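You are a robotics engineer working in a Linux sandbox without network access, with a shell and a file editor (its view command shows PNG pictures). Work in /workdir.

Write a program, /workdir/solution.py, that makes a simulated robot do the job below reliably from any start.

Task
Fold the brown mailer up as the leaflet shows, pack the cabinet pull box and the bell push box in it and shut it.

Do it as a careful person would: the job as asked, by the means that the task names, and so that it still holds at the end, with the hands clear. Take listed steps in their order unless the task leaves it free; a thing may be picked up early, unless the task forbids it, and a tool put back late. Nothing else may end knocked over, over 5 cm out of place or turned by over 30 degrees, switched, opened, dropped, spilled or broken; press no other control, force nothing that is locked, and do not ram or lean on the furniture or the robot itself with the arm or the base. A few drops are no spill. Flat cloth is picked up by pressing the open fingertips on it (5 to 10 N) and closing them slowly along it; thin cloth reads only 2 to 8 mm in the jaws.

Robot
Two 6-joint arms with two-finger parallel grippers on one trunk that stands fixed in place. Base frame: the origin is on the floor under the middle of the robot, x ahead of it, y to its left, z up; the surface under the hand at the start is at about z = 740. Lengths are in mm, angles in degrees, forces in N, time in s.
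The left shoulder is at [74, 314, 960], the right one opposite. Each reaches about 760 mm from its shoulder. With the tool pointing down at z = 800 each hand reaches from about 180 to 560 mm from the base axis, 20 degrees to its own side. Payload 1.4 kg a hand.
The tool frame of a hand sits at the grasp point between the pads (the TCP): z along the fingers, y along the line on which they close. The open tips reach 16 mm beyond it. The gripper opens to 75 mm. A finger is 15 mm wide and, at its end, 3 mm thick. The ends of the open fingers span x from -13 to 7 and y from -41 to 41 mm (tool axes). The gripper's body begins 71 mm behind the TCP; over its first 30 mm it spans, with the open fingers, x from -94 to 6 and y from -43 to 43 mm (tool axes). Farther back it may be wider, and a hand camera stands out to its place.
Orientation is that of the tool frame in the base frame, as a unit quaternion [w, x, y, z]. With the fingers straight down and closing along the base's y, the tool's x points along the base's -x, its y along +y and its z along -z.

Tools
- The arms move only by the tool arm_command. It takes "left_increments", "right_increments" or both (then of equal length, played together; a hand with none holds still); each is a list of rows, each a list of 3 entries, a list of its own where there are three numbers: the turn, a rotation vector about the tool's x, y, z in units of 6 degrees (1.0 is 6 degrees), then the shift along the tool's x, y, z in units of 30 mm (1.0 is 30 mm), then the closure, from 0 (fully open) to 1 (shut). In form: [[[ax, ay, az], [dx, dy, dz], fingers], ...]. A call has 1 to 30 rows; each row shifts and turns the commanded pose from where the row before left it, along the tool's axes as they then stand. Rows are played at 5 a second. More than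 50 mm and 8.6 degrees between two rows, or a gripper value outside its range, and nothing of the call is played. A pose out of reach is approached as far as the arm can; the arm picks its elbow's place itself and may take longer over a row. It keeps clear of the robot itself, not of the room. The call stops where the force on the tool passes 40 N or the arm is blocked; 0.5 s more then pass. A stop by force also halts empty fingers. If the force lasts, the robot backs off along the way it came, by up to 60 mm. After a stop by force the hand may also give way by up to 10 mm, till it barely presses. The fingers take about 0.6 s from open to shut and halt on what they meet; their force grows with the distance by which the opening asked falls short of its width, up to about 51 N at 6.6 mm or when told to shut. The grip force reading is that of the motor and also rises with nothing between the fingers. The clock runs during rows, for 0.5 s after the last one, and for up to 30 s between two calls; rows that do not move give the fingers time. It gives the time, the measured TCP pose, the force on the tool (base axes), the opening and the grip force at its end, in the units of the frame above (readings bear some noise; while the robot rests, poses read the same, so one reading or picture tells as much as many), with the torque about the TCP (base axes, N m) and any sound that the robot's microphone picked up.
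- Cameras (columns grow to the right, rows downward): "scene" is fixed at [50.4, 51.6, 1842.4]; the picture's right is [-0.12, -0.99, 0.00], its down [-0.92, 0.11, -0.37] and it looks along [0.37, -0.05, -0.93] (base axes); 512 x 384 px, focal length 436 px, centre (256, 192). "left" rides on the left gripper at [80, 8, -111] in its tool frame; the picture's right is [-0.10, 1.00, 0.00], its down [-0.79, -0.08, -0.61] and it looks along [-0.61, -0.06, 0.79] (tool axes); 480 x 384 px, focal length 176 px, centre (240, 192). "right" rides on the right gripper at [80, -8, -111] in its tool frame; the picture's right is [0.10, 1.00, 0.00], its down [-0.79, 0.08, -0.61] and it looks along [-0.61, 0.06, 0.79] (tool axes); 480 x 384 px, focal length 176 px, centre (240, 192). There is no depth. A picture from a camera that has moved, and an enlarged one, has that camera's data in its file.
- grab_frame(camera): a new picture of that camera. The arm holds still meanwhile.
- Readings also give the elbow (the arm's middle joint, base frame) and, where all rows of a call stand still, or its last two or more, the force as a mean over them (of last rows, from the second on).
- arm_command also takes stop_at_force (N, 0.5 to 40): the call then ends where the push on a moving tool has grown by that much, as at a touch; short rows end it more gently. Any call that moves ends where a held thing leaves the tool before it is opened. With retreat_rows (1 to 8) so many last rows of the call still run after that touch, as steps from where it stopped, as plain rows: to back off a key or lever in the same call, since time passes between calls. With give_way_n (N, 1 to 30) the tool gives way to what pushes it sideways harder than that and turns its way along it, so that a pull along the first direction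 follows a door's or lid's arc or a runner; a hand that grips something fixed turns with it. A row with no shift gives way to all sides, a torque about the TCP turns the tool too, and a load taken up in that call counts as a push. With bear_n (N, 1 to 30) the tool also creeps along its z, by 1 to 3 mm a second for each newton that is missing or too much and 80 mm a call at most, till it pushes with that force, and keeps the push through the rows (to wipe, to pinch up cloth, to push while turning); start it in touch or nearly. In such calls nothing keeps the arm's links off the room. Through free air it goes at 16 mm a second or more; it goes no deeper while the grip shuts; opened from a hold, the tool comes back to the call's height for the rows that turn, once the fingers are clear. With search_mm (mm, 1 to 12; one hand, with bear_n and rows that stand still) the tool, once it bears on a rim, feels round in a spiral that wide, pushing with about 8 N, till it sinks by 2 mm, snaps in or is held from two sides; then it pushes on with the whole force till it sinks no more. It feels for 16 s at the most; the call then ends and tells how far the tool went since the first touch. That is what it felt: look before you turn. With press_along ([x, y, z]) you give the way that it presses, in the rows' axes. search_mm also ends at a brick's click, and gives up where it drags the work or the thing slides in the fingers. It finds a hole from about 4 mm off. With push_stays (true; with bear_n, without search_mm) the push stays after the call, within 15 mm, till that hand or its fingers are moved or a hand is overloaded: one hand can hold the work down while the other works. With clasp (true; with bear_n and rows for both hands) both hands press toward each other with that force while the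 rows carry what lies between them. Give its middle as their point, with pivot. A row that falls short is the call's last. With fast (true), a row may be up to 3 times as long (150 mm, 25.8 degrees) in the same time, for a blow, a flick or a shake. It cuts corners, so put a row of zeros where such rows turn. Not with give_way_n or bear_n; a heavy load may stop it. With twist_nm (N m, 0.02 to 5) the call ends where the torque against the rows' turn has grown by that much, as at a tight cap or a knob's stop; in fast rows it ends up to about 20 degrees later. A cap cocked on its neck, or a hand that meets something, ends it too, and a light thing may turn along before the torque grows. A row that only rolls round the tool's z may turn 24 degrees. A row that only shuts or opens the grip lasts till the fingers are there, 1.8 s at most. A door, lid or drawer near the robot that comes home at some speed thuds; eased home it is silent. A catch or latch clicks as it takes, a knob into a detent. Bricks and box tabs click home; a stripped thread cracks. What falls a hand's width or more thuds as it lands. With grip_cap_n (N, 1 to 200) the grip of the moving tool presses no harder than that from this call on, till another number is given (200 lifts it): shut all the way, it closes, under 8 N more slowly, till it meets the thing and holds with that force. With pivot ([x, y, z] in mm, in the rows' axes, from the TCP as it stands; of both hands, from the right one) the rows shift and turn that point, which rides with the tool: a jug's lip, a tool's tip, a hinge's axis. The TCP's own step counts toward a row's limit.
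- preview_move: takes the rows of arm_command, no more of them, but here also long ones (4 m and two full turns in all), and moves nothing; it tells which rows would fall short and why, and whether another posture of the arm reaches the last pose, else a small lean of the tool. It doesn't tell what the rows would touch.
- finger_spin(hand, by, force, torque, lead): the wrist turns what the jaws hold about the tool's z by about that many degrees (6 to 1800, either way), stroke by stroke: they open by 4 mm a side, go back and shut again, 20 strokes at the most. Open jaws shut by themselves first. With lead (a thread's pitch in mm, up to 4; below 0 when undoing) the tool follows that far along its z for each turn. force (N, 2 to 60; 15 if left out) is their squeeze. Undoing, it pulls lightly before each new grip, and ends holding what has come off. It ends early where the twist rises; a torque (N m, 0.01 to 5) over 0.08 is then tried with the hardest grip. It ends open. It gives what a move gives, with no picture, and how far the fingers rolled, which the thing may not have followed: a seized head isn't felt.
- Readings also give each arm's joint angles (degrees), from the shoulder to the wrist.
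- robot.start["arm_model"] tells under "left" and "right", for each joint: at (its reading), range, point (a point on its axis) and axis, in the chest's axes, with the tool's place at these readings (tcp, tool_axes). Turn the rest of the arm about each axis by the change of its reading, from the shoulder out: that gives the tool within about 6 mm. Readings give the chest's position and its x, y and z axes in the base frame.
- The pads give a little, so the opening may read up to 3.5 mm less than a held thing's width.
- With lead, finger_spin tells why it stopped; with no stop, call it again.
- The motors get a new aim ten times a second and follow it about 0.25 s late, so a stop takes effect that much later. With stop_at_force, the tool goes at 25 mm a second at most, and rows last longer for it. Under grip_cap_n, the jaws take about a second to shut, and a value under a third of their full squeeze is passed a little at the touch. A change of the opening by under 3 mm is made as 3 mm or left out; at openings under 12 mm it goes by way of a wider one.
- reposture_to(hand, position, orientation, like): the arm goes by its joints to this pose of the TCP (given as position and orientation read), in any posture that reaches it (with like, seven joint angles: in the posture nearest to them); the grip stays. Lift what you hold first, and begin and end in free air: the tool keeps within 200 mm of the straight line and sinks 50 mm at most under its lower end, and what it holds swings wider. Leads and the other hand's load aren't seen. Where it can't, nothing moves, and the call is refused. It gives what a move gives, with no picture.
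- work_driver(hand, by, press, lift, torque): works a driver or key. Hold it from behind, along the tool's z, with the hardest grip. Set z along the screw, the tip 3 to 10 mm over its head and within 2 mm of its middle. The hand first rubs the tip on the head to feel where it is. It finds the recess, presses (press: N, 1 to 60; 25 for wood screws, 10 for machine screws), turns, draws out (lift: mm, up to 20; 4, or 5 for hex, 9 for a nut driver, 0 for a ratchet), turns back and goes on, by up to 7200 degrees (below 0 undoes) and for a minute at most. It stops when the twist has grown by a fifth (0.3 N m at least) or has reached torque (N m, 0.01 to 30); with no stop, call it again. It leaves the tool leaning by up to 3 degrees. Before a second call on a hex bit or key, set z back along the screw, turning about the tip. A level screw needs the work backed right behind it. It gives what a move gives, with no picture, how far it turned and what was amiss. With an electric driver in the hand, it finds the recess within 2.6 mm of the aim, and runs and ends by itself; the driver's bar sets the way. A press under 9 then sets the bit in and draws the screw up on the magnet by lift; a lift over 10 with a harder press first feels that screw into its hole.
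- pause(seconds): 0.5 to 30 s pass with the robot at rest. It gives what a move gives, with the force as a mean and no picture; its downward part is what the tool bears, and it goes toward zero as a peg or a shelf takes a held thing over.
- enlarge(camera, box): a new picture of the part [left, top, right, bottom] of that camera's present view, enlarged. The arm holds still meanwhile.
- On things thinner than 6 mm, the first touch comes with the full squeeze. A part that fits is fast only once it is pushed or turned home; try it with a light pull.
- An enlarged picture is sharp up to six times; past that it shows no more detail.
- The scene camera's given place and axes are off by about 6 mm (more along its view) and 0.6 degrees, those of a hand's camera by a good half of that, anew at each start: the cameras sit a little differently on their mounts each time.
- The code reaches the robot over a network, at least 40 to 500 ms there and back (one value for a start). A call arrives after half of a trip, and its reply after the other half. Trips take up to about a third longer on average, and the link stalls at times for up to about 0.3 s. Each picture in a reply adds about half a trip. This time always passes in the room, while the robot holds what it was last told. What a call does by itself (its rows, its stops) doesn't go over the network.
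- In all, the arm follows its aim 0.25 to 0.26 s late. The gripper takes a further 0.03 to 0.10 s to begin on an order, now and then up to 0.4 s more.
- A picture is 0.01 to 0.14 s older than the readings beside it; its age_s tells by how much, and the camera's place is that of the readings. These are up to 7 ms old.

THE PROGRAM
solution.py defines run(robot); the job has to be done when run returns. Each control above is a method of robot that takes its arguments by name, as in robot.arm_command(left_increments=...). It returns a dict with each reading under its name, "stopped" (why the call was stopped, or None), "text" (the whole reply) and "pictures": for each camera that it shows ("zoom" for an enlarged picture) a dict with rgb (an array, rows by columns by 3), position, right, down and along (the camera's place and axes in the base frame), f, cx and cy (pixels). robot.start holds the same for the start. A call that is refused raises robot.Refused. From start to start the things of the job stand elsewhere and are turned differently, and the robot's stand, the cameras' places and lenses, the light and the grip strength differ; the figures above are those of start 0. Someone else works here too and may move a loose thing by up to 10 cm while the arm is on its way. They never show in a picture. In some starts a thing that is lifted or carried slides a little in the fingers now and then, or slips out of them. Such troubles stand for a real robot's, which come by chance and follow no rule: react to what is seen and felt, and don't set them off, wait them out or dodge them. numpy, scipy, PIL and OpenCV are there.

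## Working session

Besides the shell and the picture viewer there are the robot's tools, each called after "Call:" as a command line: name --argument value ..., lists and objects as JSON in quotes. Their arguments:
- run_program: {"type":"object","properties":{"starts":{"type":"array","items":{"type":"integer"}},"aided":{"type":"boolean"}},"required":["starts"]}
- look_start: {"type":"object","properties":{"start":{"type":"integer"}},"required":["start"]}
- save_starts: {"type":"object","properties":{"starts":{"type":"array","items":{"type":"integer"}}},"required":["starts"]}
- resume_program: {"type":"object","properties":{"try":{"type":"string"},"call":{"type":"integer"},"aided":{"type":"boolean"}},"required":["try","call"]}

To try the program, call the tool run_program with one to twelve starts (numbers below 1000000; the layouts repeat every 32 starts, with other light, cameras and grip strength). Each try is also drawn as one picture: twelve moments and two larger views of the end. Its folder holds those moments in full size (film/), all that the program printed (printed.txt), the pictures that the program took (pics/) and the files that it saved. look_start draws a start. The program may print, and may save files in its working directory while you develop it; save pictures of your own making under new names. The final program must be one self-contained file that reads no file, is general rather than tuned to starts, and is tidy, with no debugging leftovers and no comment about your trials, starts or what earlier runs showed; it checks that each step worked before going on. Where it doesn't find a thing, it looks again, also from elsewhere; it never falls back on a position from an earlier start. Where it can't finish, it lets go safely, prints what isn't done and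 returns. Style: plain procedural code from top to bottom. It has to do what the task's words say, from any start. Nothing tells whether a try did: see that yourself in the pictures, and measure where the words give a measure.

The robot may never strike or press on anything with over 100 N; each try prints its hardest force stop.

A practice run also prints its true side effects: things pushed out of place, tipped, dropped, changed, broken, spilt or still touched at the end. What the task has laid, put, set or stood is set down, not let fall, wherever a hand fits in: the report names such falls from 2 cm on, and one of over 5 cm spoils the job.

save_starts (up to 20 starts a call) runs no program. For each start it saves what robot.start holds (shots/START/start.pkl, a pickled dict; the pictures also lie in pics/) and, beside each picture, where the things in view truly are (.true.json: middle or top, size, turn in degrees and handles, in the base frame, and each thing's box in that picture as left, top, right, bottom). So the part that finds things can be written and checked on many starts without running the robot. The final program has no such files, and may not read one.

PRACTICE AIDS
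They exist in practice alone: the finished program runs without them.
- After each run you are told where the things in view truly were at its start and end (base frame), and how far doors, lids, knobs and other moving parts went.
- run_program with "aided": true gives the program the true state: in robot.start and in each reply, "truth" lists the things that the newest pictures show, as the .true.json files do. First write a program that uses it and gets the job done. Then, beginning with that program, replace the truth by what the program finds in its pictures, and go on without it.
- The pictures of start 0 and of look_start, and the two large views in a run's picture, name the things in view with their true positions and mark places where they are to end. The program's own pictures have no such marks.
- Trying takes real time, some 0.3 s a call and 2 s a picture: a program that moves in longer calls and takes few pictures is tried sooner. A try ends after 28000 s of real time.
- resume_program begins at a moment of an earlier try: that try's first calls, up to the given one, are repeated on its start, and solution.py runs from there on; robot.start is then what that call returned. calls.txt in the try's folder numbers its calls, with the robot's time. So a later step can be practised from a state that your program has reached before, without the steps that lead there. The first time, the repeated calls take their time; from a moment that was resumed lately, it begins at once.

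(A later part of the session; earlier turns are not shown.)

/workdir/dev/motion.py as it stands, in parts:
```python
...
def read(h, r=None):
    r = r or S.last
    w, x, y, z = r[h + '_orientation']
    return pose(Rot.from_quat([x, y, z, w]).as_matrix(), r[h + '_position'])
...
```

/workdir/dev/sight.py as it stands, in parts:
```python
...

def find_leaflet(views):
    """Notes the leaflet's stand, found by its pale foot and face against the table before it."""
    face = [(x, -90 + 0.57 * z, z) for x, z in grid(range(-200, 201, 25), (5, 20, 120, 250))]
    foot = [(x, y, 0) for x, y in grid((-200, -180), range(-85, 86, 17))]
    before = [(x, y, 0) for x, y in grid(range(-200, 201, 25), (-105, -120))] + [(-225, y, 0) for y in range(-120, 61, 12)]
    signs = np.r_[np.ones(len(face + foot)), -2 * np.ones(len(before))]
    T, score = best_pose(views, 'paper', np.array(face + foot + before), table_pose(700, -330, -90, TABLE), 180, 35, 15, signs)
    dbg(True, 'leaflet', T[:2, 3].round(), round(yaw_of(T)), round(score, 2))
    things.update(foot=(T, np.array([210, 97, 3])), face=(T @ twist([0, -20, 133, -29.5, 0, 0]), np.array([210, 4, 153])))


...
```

```bash
cd /workdir/dev; sed -n 340,490p job.py
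```

```text
    arms[hand]['tip'] = bear(0.4)
    move({hand: place(-3, -3)}, push={hand: -18 * UP}, rest=1)
    move({hand: aim(hand)}, grip=1, rest=6, grip_cap_n=12)
    show(hand, 'edge')
    arms[hand]['tip'] = bear(1)
    if last[hand + '_finger_gap'] > length - 14:
        move({hand: place(top, -2)}, turn=3, rest=1)
        folds[panel] = 12
    show(hand, 'prised')
    move({hand: aim(hand)}, grip=0, rest=2)
    ease(hand)
    move({hand: place(top / 2, 60)}, step=15)


def slide_under(hand, R, start, end):
    """Sets the shut fingers down beside a bent panel and slides them under its edge."""
    approach(hand, at(hand, R, [*start, 60]), 1, check=False)
    move({hand: at(hand, R, [*start, 6])}, step=15, rest=1)
    settle(hand)
    move({hand: [at(hand, R, [*start, 1]), at(hand, R, [*end, 1])]}, step=6, rest=1)
    show(hand, 'under')


def raise_front():
    """Pushes the front wall over till it nearly lies on the floor, so that it springs back upright."""
    if folds['front'] < 6:
        return prise('left', 'front', (30, -HALF_Y), (0, -1), 66.2, (1, 0), 20)

    def spot(a, off=5):
        r, x, dip = (np.interp(a, [25, 45, 65, 90, 115, 140], v) for v in (
            [52, 48, 44, 40, 42, 46], [60, 55, 50, 50, 50, 50], [33, 35, 45, 55, 60, 65]))
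        c, s = np.cos(np.radians(a)), np.sin(np.radians(a))
        T = at('right', slant(138, dip), [x, -(HALF_Y + r * c + off * s), max(1.5, r * s - off * c)])
        return T, own('right', [0, s, c]) * crease_torque(a) / r
    hold('left', slant(180, 58), 10, 25)
    if folds['front'] < 35:
        slide_under('right', slant(138, 33), (65, -146), (65, -114))
    else:
        approach('right', spot(folds['front'] - 10, 45)[0], 1, check=False)
    for a in (25, 45, 65, 90, 115, 140):
        if a > folds['front']:
            move({'right': spot(a)[0]}, step=8, turn=4, push={'right': spot(a)[1]})
            show('right', a)
    move({'right': at('right', slant(138, 68), [50, -14, 17])}, step=6, push={'right': -15 * UP}, rest=40)
    show('right', 'pressed')
    move({'right': at('right', slant(138, 60), [50, -45, 46])}, step=10, push={'right': 0 * UP})
    move({'right': [at('right', slant(138, 55), p) for p in ([50, -85, 46], [60, -110, 90])]}, step=15)
    let_go('left')
    folds.update({'front': 88, 'left front ear': -25, 'right front ear': -25})


def wing_grip(a, bend=None, depth=114):
    """The left hand's hold on the lid's wing while the back wall stands at angle a."""
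    if bend is None:
        bend = np.interp(a, [0, 30, 60, 90, 115, 145], [30, 25, 15, -5, -22, -36])
    F = panel_frames({'back': a, 'right wing': bend})['right wing']
    return at('left', F[:3, :3] @ slant(191, 0), apply(F, [depth, 192, 0]))


def raise_back():
    """Takes the lid by its wing and swings it with the back wall far over the floor, so that they stay up."""
    start = folds['back'] * (folds['back'] > 12)
    if not start and folds['left wing'] < 6:
        return prise('left', 'left wing', (87.1, 190), (1, 0), 57.1, (0, -1), 34)
    hold('right', slant(150, 55), 35, -15)
    grip = wing_grip(start, folds['left wing'] if start else None)
    before = shifted(grip, own('left', [42, 0, 0]))
    approach('left', shifted(before, 60 * UP), 0.62, check=False)
    move({'left': shifted(before, 6 * UP)}, step=15, rest=1)
    settle('left')
    move({'left': [before, grip]}, step=6, rest=1)
    pinch('left', "the lid's wing")
    for a in range(15, 100, 16):
        if a - 8 > start:
            normal = own('left', [0, -np.sin(np.radians(a)), np.cos(np.radians(a))])
            move({'left': [wing_grip(a - 8), wing_grip(a)]}, step=14, turn=4, push={'left': normal * crease_torque(a) / 80})
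    show('left', 'upright')
    move({'left': aim('left')}, push={'left': -6 * UP})
    let_go('right', 30)
    move({'right': at('right', slant(150, 55), [210, -40, 110])}, step=20)
    move({'left': [wing_grip(a) for a in np.arange(102, 149, 6.5)]}, step=10, turn=4, rest=10)
    show('left', 'over')
    move({'left': [wing_grip(a) for a in (135, 120, 105, 90, 78)]}, step=14, turn=4, push={'left': -2 * UP})
    ease('left')
    move({'left': aim('left')}, grip=0.3, rest=2)
    move({'left': wing_grip(78, None, 175)}, step=15)
    folds.update({'back': 70, 'left wing': 0})


def front_grip(hand, lift=0):
    F = panel_frames({'front': folds['front']})['front']
    return at(hand, F[:3, :3] @ axes([-0.4, 1, 0], x=[1, 0, 0]), apply(F, [55, -HALF_Y - 42 - lift, 0]))


def take_front(hand, goal):
    """Pinches the front wall and slides the mailer by it to the goal."""
    approach(hand, front_grip(hand, 70), 0.45)
    move({hand: front_grip(hand)}, step=15, rest=1)
    settle(hand)
    pinch(hand, 'the front wall')
    start, way = world['M'], []
    if max(apart(start, goal) / np.array([8, 3])) > 1:
        for s in np.linspace(0, 1, 5)[1:]:
            world['M'] = between(start, goal, s)
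            way.append(front_grip(hand))
        move({hand: way}, step=15, turn=4, rest=1)


def lean_front(hand, angle, force=12):
    """Holds the mailer down by its front wall, which stands at the given angle."""
    folds['front'] = angle
    move({hand: aim(hand)}, push={hand: -force * UP})
    move({hand: front_grip(hand)}, step=6, turn=4, rest=1)
    show(hand, 'lean')
    follow(hand, front_grip(hand))
    move({hand: front_grip(hand)})


def follow(hand, grip):
    """Moves the believed place of the mailer by as much as the hand that grips it is off its grip."""
    world['M'] = shifted(world['M'], (apply(tool_pose(hand), TIP) - apply(grip, TIP)) * [1, 1, 0])


def leave_front(hand):
    ease(hand)
    move({hand: aim(hand)}, grip=0.5, rest=2)
    move({hand: front_grip(hand, 80)}, step=20)


def square_up():
    take_front('right', world['square'])
    leave_front('right')


def squared(most=(30, 8)):
    return (np.array(apart(world['M'], world['square'])) < most).all()


# ---------------------------------------------------------------- ears and sides
def fold_ear(hand, wall):
    """Sweeps an ear round till it lies against its wall, so that it springs back square."""
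    sy = 1 if wall == 'back' else -1

    def spot(e, reach=40, up=0, give=0):
        stands = np.interp(e, [-10, 33], [folds[wall], max(folds[wall], 64)]) - give
        F = panel_frames({wall: stands, f'right {wall} ear': e})[f'right {wall} ear']
        R = slant(*(np.interp(e, [40, 130], v) for v in ([180, 120], [45, 50], [90, 110]))) if sy > 0 else \
            slant(np.interp(e, [-20, 40], [170, 150]), 60, np.interp(e, [-20, 60], [55, 90]))
        return at(hand, R, apply(F, [94.9 + reach, sy * (HALF_Y + 30), -5]) + up * UP), own(hand, F[:3, 2])
    first = min(30, folds[f'{hand} {wall} ear']) - 25
    approach(hand, shifted(spot(first, 75 if sy > 0 else 45, 30)[0], (0 if sy > 0 else 50) * UP), 1, check=False)
```

```bash
cd /workdir/dev; cat dbg.py e25.py check.py; cat ../b.sh ../p.sh ../q.sh; cat ../dry.py; ls .. ; cat lib.py
```

```text
# ---------------------------------------------------------------- development aids
import pickle, time
np.set_printoptions(precision=1, suppress=True, linewidth=200)
LOG = []
USE_TRUTH = False
QUIET = True
TRACE = open('trace.txt', 'w') if 'NO_TRACE' not in globals() else None
KEY = {'wall top': 'top', 'outer wall': 'outer', 'inner wall': 'inner', 'lid wing': 'wing', 'front wall': 'front', 'back wall': 'back', 'tuck flap': 'flap'}
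def say(*a):
    print(*a, file=TRACE, flush=True)
def dbg(cond, *a):
    if cond: say('  ', *a)
def short(n):
    n = n.replace('brown mailer ', '')
    for a, b in KEY.items(): n = n.replace(a, b)
    return n
def true_angles(tr=None):
    return {short(t['name']): t['now'] for t in (tr or last.get('truth') or []) if 'now' in t}
def true_mailer(tr=None):
    m = [t for t in (tr or last.get('truth') or []) if t['name'] == 'brown mailer']
    return '%d,%d,%d,%d,%d' % (*m[0]['centre'], m[0]['yaw'], m[0]['tilt']) if m else ''
ab = lambda k: ''.join(w[0] for w in k.split()).upper() if ' ' in k else k
def astr(A, skip=True):
    return ' '.join(f'{ab(k)}={v:.0f}' for k, v in sorted(A.items()) if abs(v) > 2.5 and not (skip and abs(v - 90) < 3.5))
def tstr():
    return str(true_mailer()) + ' ' + astr(true_angles(), False)
SEEN = {}
def picture(camera, box=None):
    r = robot.enlarge(camera=camera, box=box) if box is not None else robot.grab_frame(camera=camera)
    p = r['pictures']['zoom' if box is not None else camera]
    if 'truth' in r:
        last['truth'] = r['truth']
        if SEEN.get('t') != last['t']: SEEN.clear()
        SEEN.update({t['name']: t for t in r['truth']}, t=last['t'])
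    LOG.append(dict(cam=camera, box=box, pic=dict(p, rgb=None), png=cv2.imencode('.jpg', p['rgb'][..., ::-1], [1, 97, cv2.IMWRITE_JPEG_SAMPLING_FACTOR, 0x111111])[1], n=robot.n, folds=dict(folds), world=dict(world), things=dict(things),
                    state={k: v for k, v in last.items() if k not in ('pictures', 'text', 'arm_model')}, cal={h: (a['offset'], a['mount']) for h, a in arms.items()}))
    return p
def seen():
    return [t for k, t in SEEN.items() if k != 't']
def compare(best, views):
    _, share, M, A = best
    out = f'look #{len(LOG) - len(views)} {share:.2f} {M[0, 3]:.0f},{M[1, 3]:.0f},{yaw_of(M):.0f} {astr(A, False)}'
    if 'brown mailer' in SEEN:
        if world.get('gauge') is None: world['gauge'] = M @ inv(true_M(seen()))
        T = world['gauge'] @ true_M(seen()); TA = true_angles(seen()); d = apart(T, M)
        bad = [f'{ab(k)}:{v:.0f}' for k, v in TA.items() if abs(v - A[k]) > (4 if k.split()[-1] not in ('top', 'inner') else 12)]
        if d[0] > 4 or d[1] > 1.5 or bad: out += f'  ## TRUE {true_mailer(seen())} d={d[0]:.0f} ' + ' '.join(bad)
    say(out)
def gauge():
    world['gauge'] = None
def override():
    if USE_TRUTH and 'brown mailer' in SEEN:
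        if apart(world['gauge'] @ true_M(seen()), world['M'])[0] > 8: world['M'] = world['gauge'] @ true_M(seen())
        folds.update({k: v for k, v in true_angles(seen()).items() if abs(v - folds[k]) > 6})
def save():
    pickle.dump(dict(log=LOG, start=START), open('log.pkl', 'wb'))
def show(h, tag='', tip=(1.5, 0, 15)):
    T = tool_pose(h); A = aim(h); Mi = inv(world['M'])
    want = apply(Mi @ A, tip); tip = apply(Mi @ T, tip); f = lambda v: ','.join(f'{x:.0f}' for x in v)
    say(f"    . {tag} {h[0]} tip={f(tip)} err={f(tip - want)} F={f(last[h + '_ft_force'])} g={last[h + '_finger_gap']:.0f} {true_mailer()} {astr(true_angles())}")
FLATC = {'front': (0, -94.7), 'back': (0, 95.2), 'lid': (0, 188.2), 'flap': (0, 278)}
for _s, _k in (('left', -1), ('right', 1)):
    FLATC.update({_s + ' ' + n: (_k * x, y) for n, x, y in (('front ear', 122.5, -93.7), ('back ear', 122.5, 93.7), ('outer', 132, 0), ('top', 168.9, 0), ('inner', 205.1, 0), ('wing', 112, 189))})
def true_M(tr):
    F = panel_frames({**folds, **true_angles(tr)}); known = true_angles(tr)
    m = [t for t in tr if t['name'] == 'brown mailer'][0]
    A = [[0, 0, 0]]; B = [m['centre']]
    for t in tr:
        n = short(t['name'])
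        if n in FLATC and PANELS[n][0] in ('floor', *known):
            A.append(apply(F[n], [*FLATC[n], 0])); B.append(t['centre'])
    A = np.array(A, float); B = np.array(B, float)
    f = lambda x: np.r_[(apply(table_pose(*x), A) - B)[:, :2].ravel(), (x[2] - m['yaw']) * 1.0]
    return table_pose(*least_squares(f, [*m['centre'][:2], m['yaw']], loss='soft_l1').x)
def remarks(reply):
    for line in reply['text'].split('\n'):
        if not line.startswith(('t:', 'left_', 'right_', 'chest', 'truth', 'stops so far')) and 'joints allow' not in line and line.strip():
            say('  >>', line[:200])
def where():
    for t in seen():
        if t['name'] in ITEMS:
            t = dict(t, centre=apply(world['gauge'] if world.get('gauge') is not None else np.eye(4), t['centre']).round()); P = things.get(t['name'], [np.eye(4)])[0]
            say('   ', t['name'][:4], 'true', t['centre'], t['yaw'], t.get('tilt'), 'in box', apply(inv(world['M']), t['centre']).round(), 'err', (P[:3, 3] - t['centre']).round(), round((yaw_of(P) - t['yaw'] + 90) % 180 - 90))

RESUME = None
class Counter:
    """Counts the calls, so that a checkpoint knows its call number."""
    def __init__(s, r, n=0): s.r = r; s.n = n; s.start = r.start; s.Refused = getattr(r, 'Refused', Exception); s.dry = hasattr(r, 'T') and isinstance(r.T, dict)
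    def __getattr__(s, k):
        def f(*a, **kw):
            s.n += 1
            return getattr(s.r, k)(*a, **kw)
        return f
def mark(name):
    pickle.dump(dict(n=robot.n, arms=arms, last={k: v for k, v in last.items() if k != 'pictures'}, world=world, folds=folds, things=things, colour=table_colour, start=START, name=name), open(f'mark_{robot.n}.pkl', 'wb'))
    say(f'[{name} @{robot.n} t={last["t"]:.0f} cpu={time.process_time():.0f}]')
def begin(r):
    global robot, START
    if RESUME is None:
        START = dict(r.start, pictures={k: dict(p, rgb=None) for k, p in r.start['pictures'].items()})
        connect(Counter(r)); return None
    import base64
    S = pickle.loads(base64.b64decode(RESUME)); robot = Counter(r, S['n']); START = robot.start = S['start']
    arms.update(S['arms']); last.update(S['last']); world.update(S['world']); folds.update(S['folds']); things.update(S['things']); table_colour.update(S['colour'])
    if robot.dry: r.resume(S)
    return S
def run(r):
    begin(r)
    try:
        do_job(); say('DONE'); print('DONE')
    except Unfinished as why:
        say('UNFINISHED', why); print('UNFINISHED', why)
    finally:
        save()
USE_TRUTH = True
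FING=FINGER
def gap_between(A,B):
    from scipy.spatial.distance import cdist
    return (cdist(A[:,:3],B[:,:3])-A[:,3:]-B[:,3]).min()
def gap_plate(A):
    A=A[A[:,0]<400]; A=A[np.hypot(A[:,0]-70,np.abs(A[:,1])-300)>110]
    if not len(A): return 200
    d=np.maximum(np.abs(A[:,:3]-[32,0,886])-[133,425,7],0)
    return (np.linalg.norm(d,axis=1)-A[:,3]).min()
def gap_panels(A,M,ang):
    out={}
    for n,F in panel_frames(ang).items():
        p=apply(inv(M@F),A[:,:3]); o=PANELS[n][3]; a=o; b=np.roll(o,-1,0)
        t=np.clip(((p[:,None,:2]-a)*(b-a)).sum(-1)/((b-a)**2).sum(-1),0,1)
        d=np.linalg.norm(p[:,None,:2]-a-t[...,None]*(b-a),axis=-1).min(1)*~inside(o,p[:,:2])
        out[n]=(np.hypot(d,np.maximum(np.abs(p[:,2])-1.5,0))-A[:,3]).min()
    return out
def margin(h,q):
    lo,hi=arms[h]['range'].T
    return min((q-lo).min(),(hi-q).min(),q[2]-25)
#!/bin/bash
# b.sh exp.py [run call]
cd /workdir/dev; cat base.py model.py arm.py clear.py sight.py job.py dbg.py "$1" > ../solution.py
if [ -n "$2" ]; then f=$(ls -d /workdir/runs/${2}* | tail -1)/mark_$3.pkl; echo "RESUME = '$(base64 -w0 $f)'" >> ../solution.py; python3 -c "import pickle;print('$f',pickle.load(open('$f','rb'))['name'])"; fi
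python3 -m py_compile ../solution.py
#!/bin/bash
cat $(ls -d /workdir/runs/${1}* | tail -1)/printed.txt
#!/bin/bash
./p.sh $1 | cut -c1-220 | sed -E 's/ (LI|LO|LT|RI|RO|RT|LFE|RFE|LBE|RBE|front|back)=(8[5-9]|9[0-4])//g'
# kinematic dry run of solution.py with perception stubbed out: dry.py START [-v]
import sys,pickle,runpy,numpy as np,os,json,glob
from scipy.spatial.transform import Rotation as R
st=pickle.load(open(f'/workdir/shots/{sys.argv[1]}/start.pkl','rb')); TR={}
for f in glob.glob(f'/workdir/shots/{sys.argv[1]}/pics/*.true.json'):
    for t in json.load(open(f))['things']: TR[t['name']]=t
os.makedirs(f'/tmp/dry{sys.argv[1]}',exist_ok=True); os.chdir(f'/tmp/dry{sys.argv[1]}')
G=runpy.run_path('/workdir/solution.py',init_globals={'NO_TRACE':1}); g=G['run'].__globals__
exec(open('/workdir/dev/check.py').read(),g)
W=g['world']; TH=g['things']; H=g['HANDS']; step=['']
class Robot:
    class Refused(Exception): pass
    start=st
    def __init__(s):
        s.s={k:v for k,v in st.items() if k not in('pictures','arm_model')}; s.T={}; s.n=0; s.held={h:0 for h in H}
        for h in H:
            w,x,y,z=st[h+'_orientation']; s.T[h]=g['pose'](R.from_quat([x,y,z,w]).as_matrix(),st[h+'_position'])
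    def arm_command(s,**k):
        worst=[999]*5; n=max(len(k.get(h+'_increments') or []) for h in H)
        if not hasattr(s,'q'): s.q={h:g['read_joints'](h) for h in H}; s.gap={h:75 for h in H}
        TT=dict(s.T); hit={}
        for i in range(n):
            for h in H:
                if k.get(h+'_increments'):
                    a,d,f=k[h+'_increments'][i]; TT[h]=TT[h]@g['twist'](np.r_[np.array(d)*30,np.array(a)*6]); s.q[h]=g['inverse'](h,TT[h],s.q[h],False)[0]; s.gap[h]=75*(1-f)
            if i%3==0 or i==n-1:
                B={h:g['arm_balls'](h,s.q[h],s.gap[h]) for h in H}
                for h in H:
                    if k.get(h+'_increments'):
                        A=g['arm_balls'](h,s.q[h]-g['arms'][h]['lean'],s.gap[h])
                        for nm,v in TH.items():
                            if nm in('foot','face') or g['in_mailer'](nm) is None and 'aside' not in step[0] and 'pack' not in step[0]: hit[h[0]+':'+nm[:4]]=min(g['gap_to_block'](A,*v).min()-5,hit.get(h[0]+':'+nm[:4],99))
                        A=A[:len(g['FINGER'])*2+len(g['BODY'])]; A=A[A[:,3]>0]
                        for nm,v in g['gap_panels'](A,W['M'],g['folds']).items(): hit[h[0]+':'+nm]=min(v,hit.get(h[0]+':'+nm,99))
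                worst=np.minimum(worst,[g['gap_between'](B['left'],B['right']),min(map(g['gap_plate'],B.values())),g['margin']('left',s.q['left']),g['margin']('right',s.q['right']),999])
        s.n+=1
        hit={k:round(v) for k,v in hit.items() if v<0}
        fn=[f.function for f in __import__('inspect').stack(0)[2:7] if f.function not in('send','f','<lambda>','see_to','do_job','run','<module>')]
        if hit: print('  !!',step[0],fn,hit)
        if worst[0]<0 or worst[1]<10 or min(worst[2:])<2: print('  !!',step[0],fn,'arms,plate,jl,jr',np.round(worst[:4]),s.q['left'].round() if worst[2]<2 else '',s.q['right'].round() if worst[3]<2 else '')
        for h in H:
            rows=k.get(h+'_increments')
            if not rows: continue
            assert len(rows)<=30
            for a,d,f in rows:
                assert np.linalg.norm(a)*6<=8.6 and np.linalg.norm(d)*30<=50 and 0<=f<=1,(a,d,f)
                s.T[h]=s.T[h]@g['twist'](np.r_[np.array(d)*30,np.array(a)*6])
            if 'grip_cap_n' in k: s.held[h]={12:66,15:48,10:8,200:8}[k['grip_cap_n']]
            if f<1: s.held[h]=0
            q=g['arms'][h]['q']; T=g['forward'](h,q)[0]
            x,y,z,w=R.from_matrix(T[:3,:3]).as_quat(); s.s[h+'_orientation']=[w,x,y,z]; s.s[h+'_position']=list(T[:3,3]); s.s[h+'_joint angles']=list(np.insert(q,2,0)); s.s[h+'_finger_gap']=max(75*(1-f),s.held[h])
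        s.s['t']=round(s.s['t']+n*.2+.7,1); return dict(s.s,pictures={},stopped=None,text='',heard='click' if k.get('grip_cap_n')==10 else None)
    def resume(s,S):
        s.s=dict(S['last']); s.T={h:S['arms'][h]['sent'] for h in H}; s.q={h:S['arms'][h]['q'] for h in H}; s.gap={h:75*(1-S['arms'][h]['grip']) for h in H}
    def reposture_to(s,**k): return dict(s.s)
    def pause(s,seconds): s.s['t']+=seconds; return dict(s.s)
tp=g['table_pose']; TRUE={n:tp(*TR[n]['centre'][:2],TR[n]['yaw'],750) for n in g['ITEMS']}
def mark(n):
    step[0]=n
    if '-v' in sys.argv: print('[',n,round(g['last']['t']))
def look(hands=H):
    g['swing']({h:g['look_pose'](h) for h in hands},grip=0,rest=2); return []
def fit_item(views,name,T,reach): TH[name]=(TRUE[name],g['ITEMS'][name][1]); return True
real={k:g[k] for k in('release','drag','find_leaflet','slide_bell_box','pick','drag_blank')}
def pick(hand,name,*a):
    T=real['pick'](hand,name,*a); TRUE['in hand']=(name,g['inv'](T)@TRUE[name]); return T
def release(hand,gap):
    n,D=TRUE['in hand']; P=g['aim'](hand)@D; TRUE[n]=tp(*P[:2,3],g['yaw_of'](P),750); real['release'](hand,gap)
def drag(tracks,force,check):
    real['drag'](tracks,force,check)
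    if len(tracks)==1:
        for h,t in tracks.items():
            n=[n for n in g['ITEMS'] if g['hand_for'](n)==h][0]; TRUE[n]=g['shifted'](TRUE[n],t[-1]-t[0])
    else:
        a,b=tracks.values(); ang=lambda v:np.degrees(np.arctan2(v[1],v[0])); Rz=g['rot'](g['UP'],ang(a[-1]-b[-1])-ang(a[0]-b[0])); W['M']=g['pose'](Rz,a[-1]-Rz@a[0])@W['M']
def slide(end):
    real['slide_bell_box'](end); n='bell push box'; TRUE[n]=W['M']@g['twist']([5,end,10,0,0,0]); fit_item(0,n,0,0)
def take_stock():
    m=TR['brown mailer']; W['M']=tp(*m['centre'][:2],m['yaw'])
    for n in g['ITEMS']: fit_item(0,n,0,0)
    L=json.load(open('/workdir/dev/leaflets.json'))[sys.argv[1]]; T=tp(*L,740)
    TH.update(foot=(T,np.array([210,97,3])),face=(T@g['twist']([0,-20,133,-29.5,0,0]),np.array([210,4,153])))
    g['survey'](); g['calibrate'](4)
def look_inside(name):
    for n in g['ITEMS']:
        if n in TH and 'packed' in W and n in W['packed']: TRUE[n]=W['M']@W['packed'][n]
    real_inside(name)
real_inside=g['look_inside']
g.update(mark=mark,look=look,glance=lambda h:0,take=lambda *a:0,fit_item=fit_item,solve_calibration=lambda v:9,release=release,drag=drag,pick=pick,take_stock=take_stock,slide_bell_box=slide,save=lambda:0,show=lambda *a:0,where=lambda:0)
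r=Robot(); G['run'](r); print('dry ok, t=',r.s['t'],'calls',r.n)
__pycache__
b.sh
dev
dev_old_ctx
dry.py
film.py
p.sh
pics
q.sh
rect.py
runs
sheet.py
shots
solution.py
start0
t.py
tab.py
import glob,sys,os
NO_TRACE=1
for _f in ('base','model','arm','clear','sight','dbg'): exec(open(f'/workdir/dev/{_f}.py').read())
def load(n=''):
    return pickle.load(open(sorted(glob.glob(f'/workdir/runs/{n}*'))[-1]+'/log.pkl','rb'))
exec(open('/workdir/dev/check.py').read())
class _R: pass
_r=_R(); _r.start=pickle.load(open('/workdir/shots/27/start.pkl','rb')); connect(_r)
def Mat(x,y,yaw): return pose(rot(UP,yaw),[x,y,741.5])
def ok(h,T,gap=75):
    q,m=posture(h,T); B=arm_balls(h,q,gap)
    return m,gap_plate(B),(B[len(FING)*2:,2]-B[len(FING)*2:,3]).min()-740

def replay(e):
    last.update(e['state']); return make_view(e['cam'],e['pic'])
def overlay(view,pic,M,ang,scale=1):
    im=cv2.resize(pic['rgb'][...,::-1].copy(),None,fx=scale,fy=scale); e=match_edges(view,panel_poses(M,ang),4)
    for uv,o,s,w in zip(e['uv'],e['outer'],e['strength']*np.exp(-(e['off']/4)**2),e['weight']):
        if w>0: cv2.circle(im,tuple(np.round((uv+.5)*scale-.5).astype(int).tolist()),1,((0,255,0) if o else (255,255,0)) if s>.4 else (0,0,255),-1)
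    return im
def sheet(ims,c):
    h,w=max(i.shape[0] for i in ims),max(i.shape[1] for i in ims); ims=[np.pad(i,((0,h-i.shape[0]),(0,w-i.shape[1]),(0,0))) for i in ims]
    while len(ims)%c: ims.append(ims[0]*0)
    cv2.imwrite('/workdir/pics/s.png',np.vstack([np.hstack(ims[i:i+c]) for i in range(0,len(ims),c)]))
def shot(s):
    import json
    st=pickle.load(open(f'/workdir/shots/{s}/start.pkl','rb')); T={}
    for f in glob.glob(f'/workdir/shots/{s}/pics/*.true.json'):
        for t in json.load(open(f))['things']: T[t['name']]=t
    return st,T
```

```bash
cd /workdir/dev; cat >> check.py <<'E'
def inside(o,p):
    a=o; b=np.roll(o,-1,0)
    c=((a[:,1]>p[:,None,1])!=(b[:,1]>p[:,None,1]))&(p[:,None,0]<(b[:,0]-a[:,0])*(p[:,None,1]-a[:,1])/(b[:,1]-a[:,1]+1e-12)+a[:,0])
    return c.sum(1)%2==1
E
python3 - <<'E'
import re
s=open('/workdir/dev/sight.py').read()
s=s.replace("""        find_leaflet(views)
        if score > 0.15""","""        find_leaflet(views[:1])
        if score > 0.15""")
open('/workdir/dev/sight.py','w').write(s)
E
cd /workdir; ./b.sh e25.py; time python3 dry.py 27 -v 2>&1 | tail -70
```

```text
   places 110.0 10.0 -90 51
[ set the cabinet pull box aside 51
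   park cabinet pull box 0 0 25
[ set the bell push box aside 77
   park bell push box 0 24 35
[ move the blank within reach 102
   drag [410. 110.] -56 [-120.   92.] [ 60. -95.] -20
[ calibrate the arms 122
   !! route left -8 -5 -43
  !! calibrate the arms ['swing', 'calibrate'] arms,plate,jl,jr [-39.  70.  34.  32.]  
   !! route left -19 -43 30
  !! calibrate the arms ['swing', 'calibrate'] arms,plate,jl,jr [-44. 108.   7.  32.]  
   !! route left -8 77 -18
  !! calibrate the arms ['swing', 'calibrate'] arms,plate,jl,jr [-21.  89.  14.  32.]  
   !! route left -6 -18 106
  !! calibrate the arms ['swing', 'calibrate'] arms,plate,jl,jr [-23. 106.  15.  32.]  
[ lift the wing 197
[ raise the front wall 223
  !! raise the front wall ['swing', 'approach', 'prise', 'raise_front'] arms,plate,jl,jr [-29.  47.  29.  33.]  
  !! raise the front wall ['move', 'prise', 'raise_front'] arms,plate,jl,jr [-31.  47.  45.  33.]  
[ raise the front wall 246
[ raise the back wall 294
  !! raise the back wall ['move', 'hold', 'raise_back'] {'r:right front ear': 0}
  !! raise the back wall ['move', 'ease', 'let_go', 'raise_back'] {'r:floor': -2, 'r:front': -10, 'r:right front ear': -10, 'r:right outer': -12, 'r:right top': -4, 'r:right inner': -3}
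[ square the mailer up 351
[ fold the right ears in 368
  !! fold the right ears in ['swing', 'approach', 'fold_ear', 'fold_ears'] arms,plate,jl,jr [146.  51.  45. -10.]  [ 3. 74. 39. 64. 44.  4.]
[ fold the left ears in 437
  !! fold the left ears in ['swing', 'approach', 'fold_ear', 'fold_ears'] arms,plate,jl,jr [149.  53.  -7.  48.] [ 0. 75. 36. 68. 44.  1.] 
[ lift the right side 506
  !! lift the right side ['move', 'ease', 'prise', 'prise_side'] {'r:right front ear': -10, 'r:right back ear': -11}
[ lift the left side 530
  !! lift the left side ['move', 'ease', 'prise', 'prise_side'] {'l:left front ear': -10, 'l:left back ear': -10}
[ roll the right side in 554
  !! roll the right side in ['move', 'ease', 'fold_side'] {'l:front': -4}
[ roll the left side in 637
[ pack the bell push box 718
[ make room beside it 750
[ pack the cabinet pull box 771
  !! pack the cabinet pull box ['swing', 'pack'] arms,plate,jl,jr [-8. 46. 19. 33.]  
  !! pack the cabinet pull box ['move', 'pack'] arms,plate,jl,jr [ -9. 119.  45.  33.]  
  !! pack the cabinet pull box ['swing', 'look_inside', 'pack'] arms,plate,jl,jr [ -4. 121.  31.  33.]  
[ make room for the flap 810
[ shut the lid 829
  !! shut the lid ['move', 'follow_wing', 'clamp_wing', 'ready_lid'] {'l:left wing': 0}
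  !! shut the lid ['move', 'clamp_wing', 'ready_lid', 'shut_lid'] {'l:left wing': -1}
  !! shut the lid ['move', 'clamp_wing', 'ready_lid', 'shut_lid'] {'r:right wing': -1}
[ shut the lid 942
  !! shut the lid ['move', 'shut_lid'] {'l:lid': -3}
  !! shut the lid ['move', 'shut_lid'] {'l:lid': -7}
  !! shut the lid ['move', 'shut_lid'] {'l:lid': -7}
  !! shut the lid ['move', 'shut_lid'] {'l:lid': -3}
  !! shut the lid ['move', 'shut_lid'] {'l:lid': -1}
  !! shut the lid ['move', 'shut_lid'] {'r:flap': -6}
  !! shut the lid ['move', 'shut_lid'] {'r:flap': -11}
  !! shut the lid ['move', 'ease', 'shut_lid'] {'r:flap': -11}
DONE
DONE
dry ok, t= 986.0 calls 440
real	0m24.511s
user	0m24.384s
sys	0m0.165s
```

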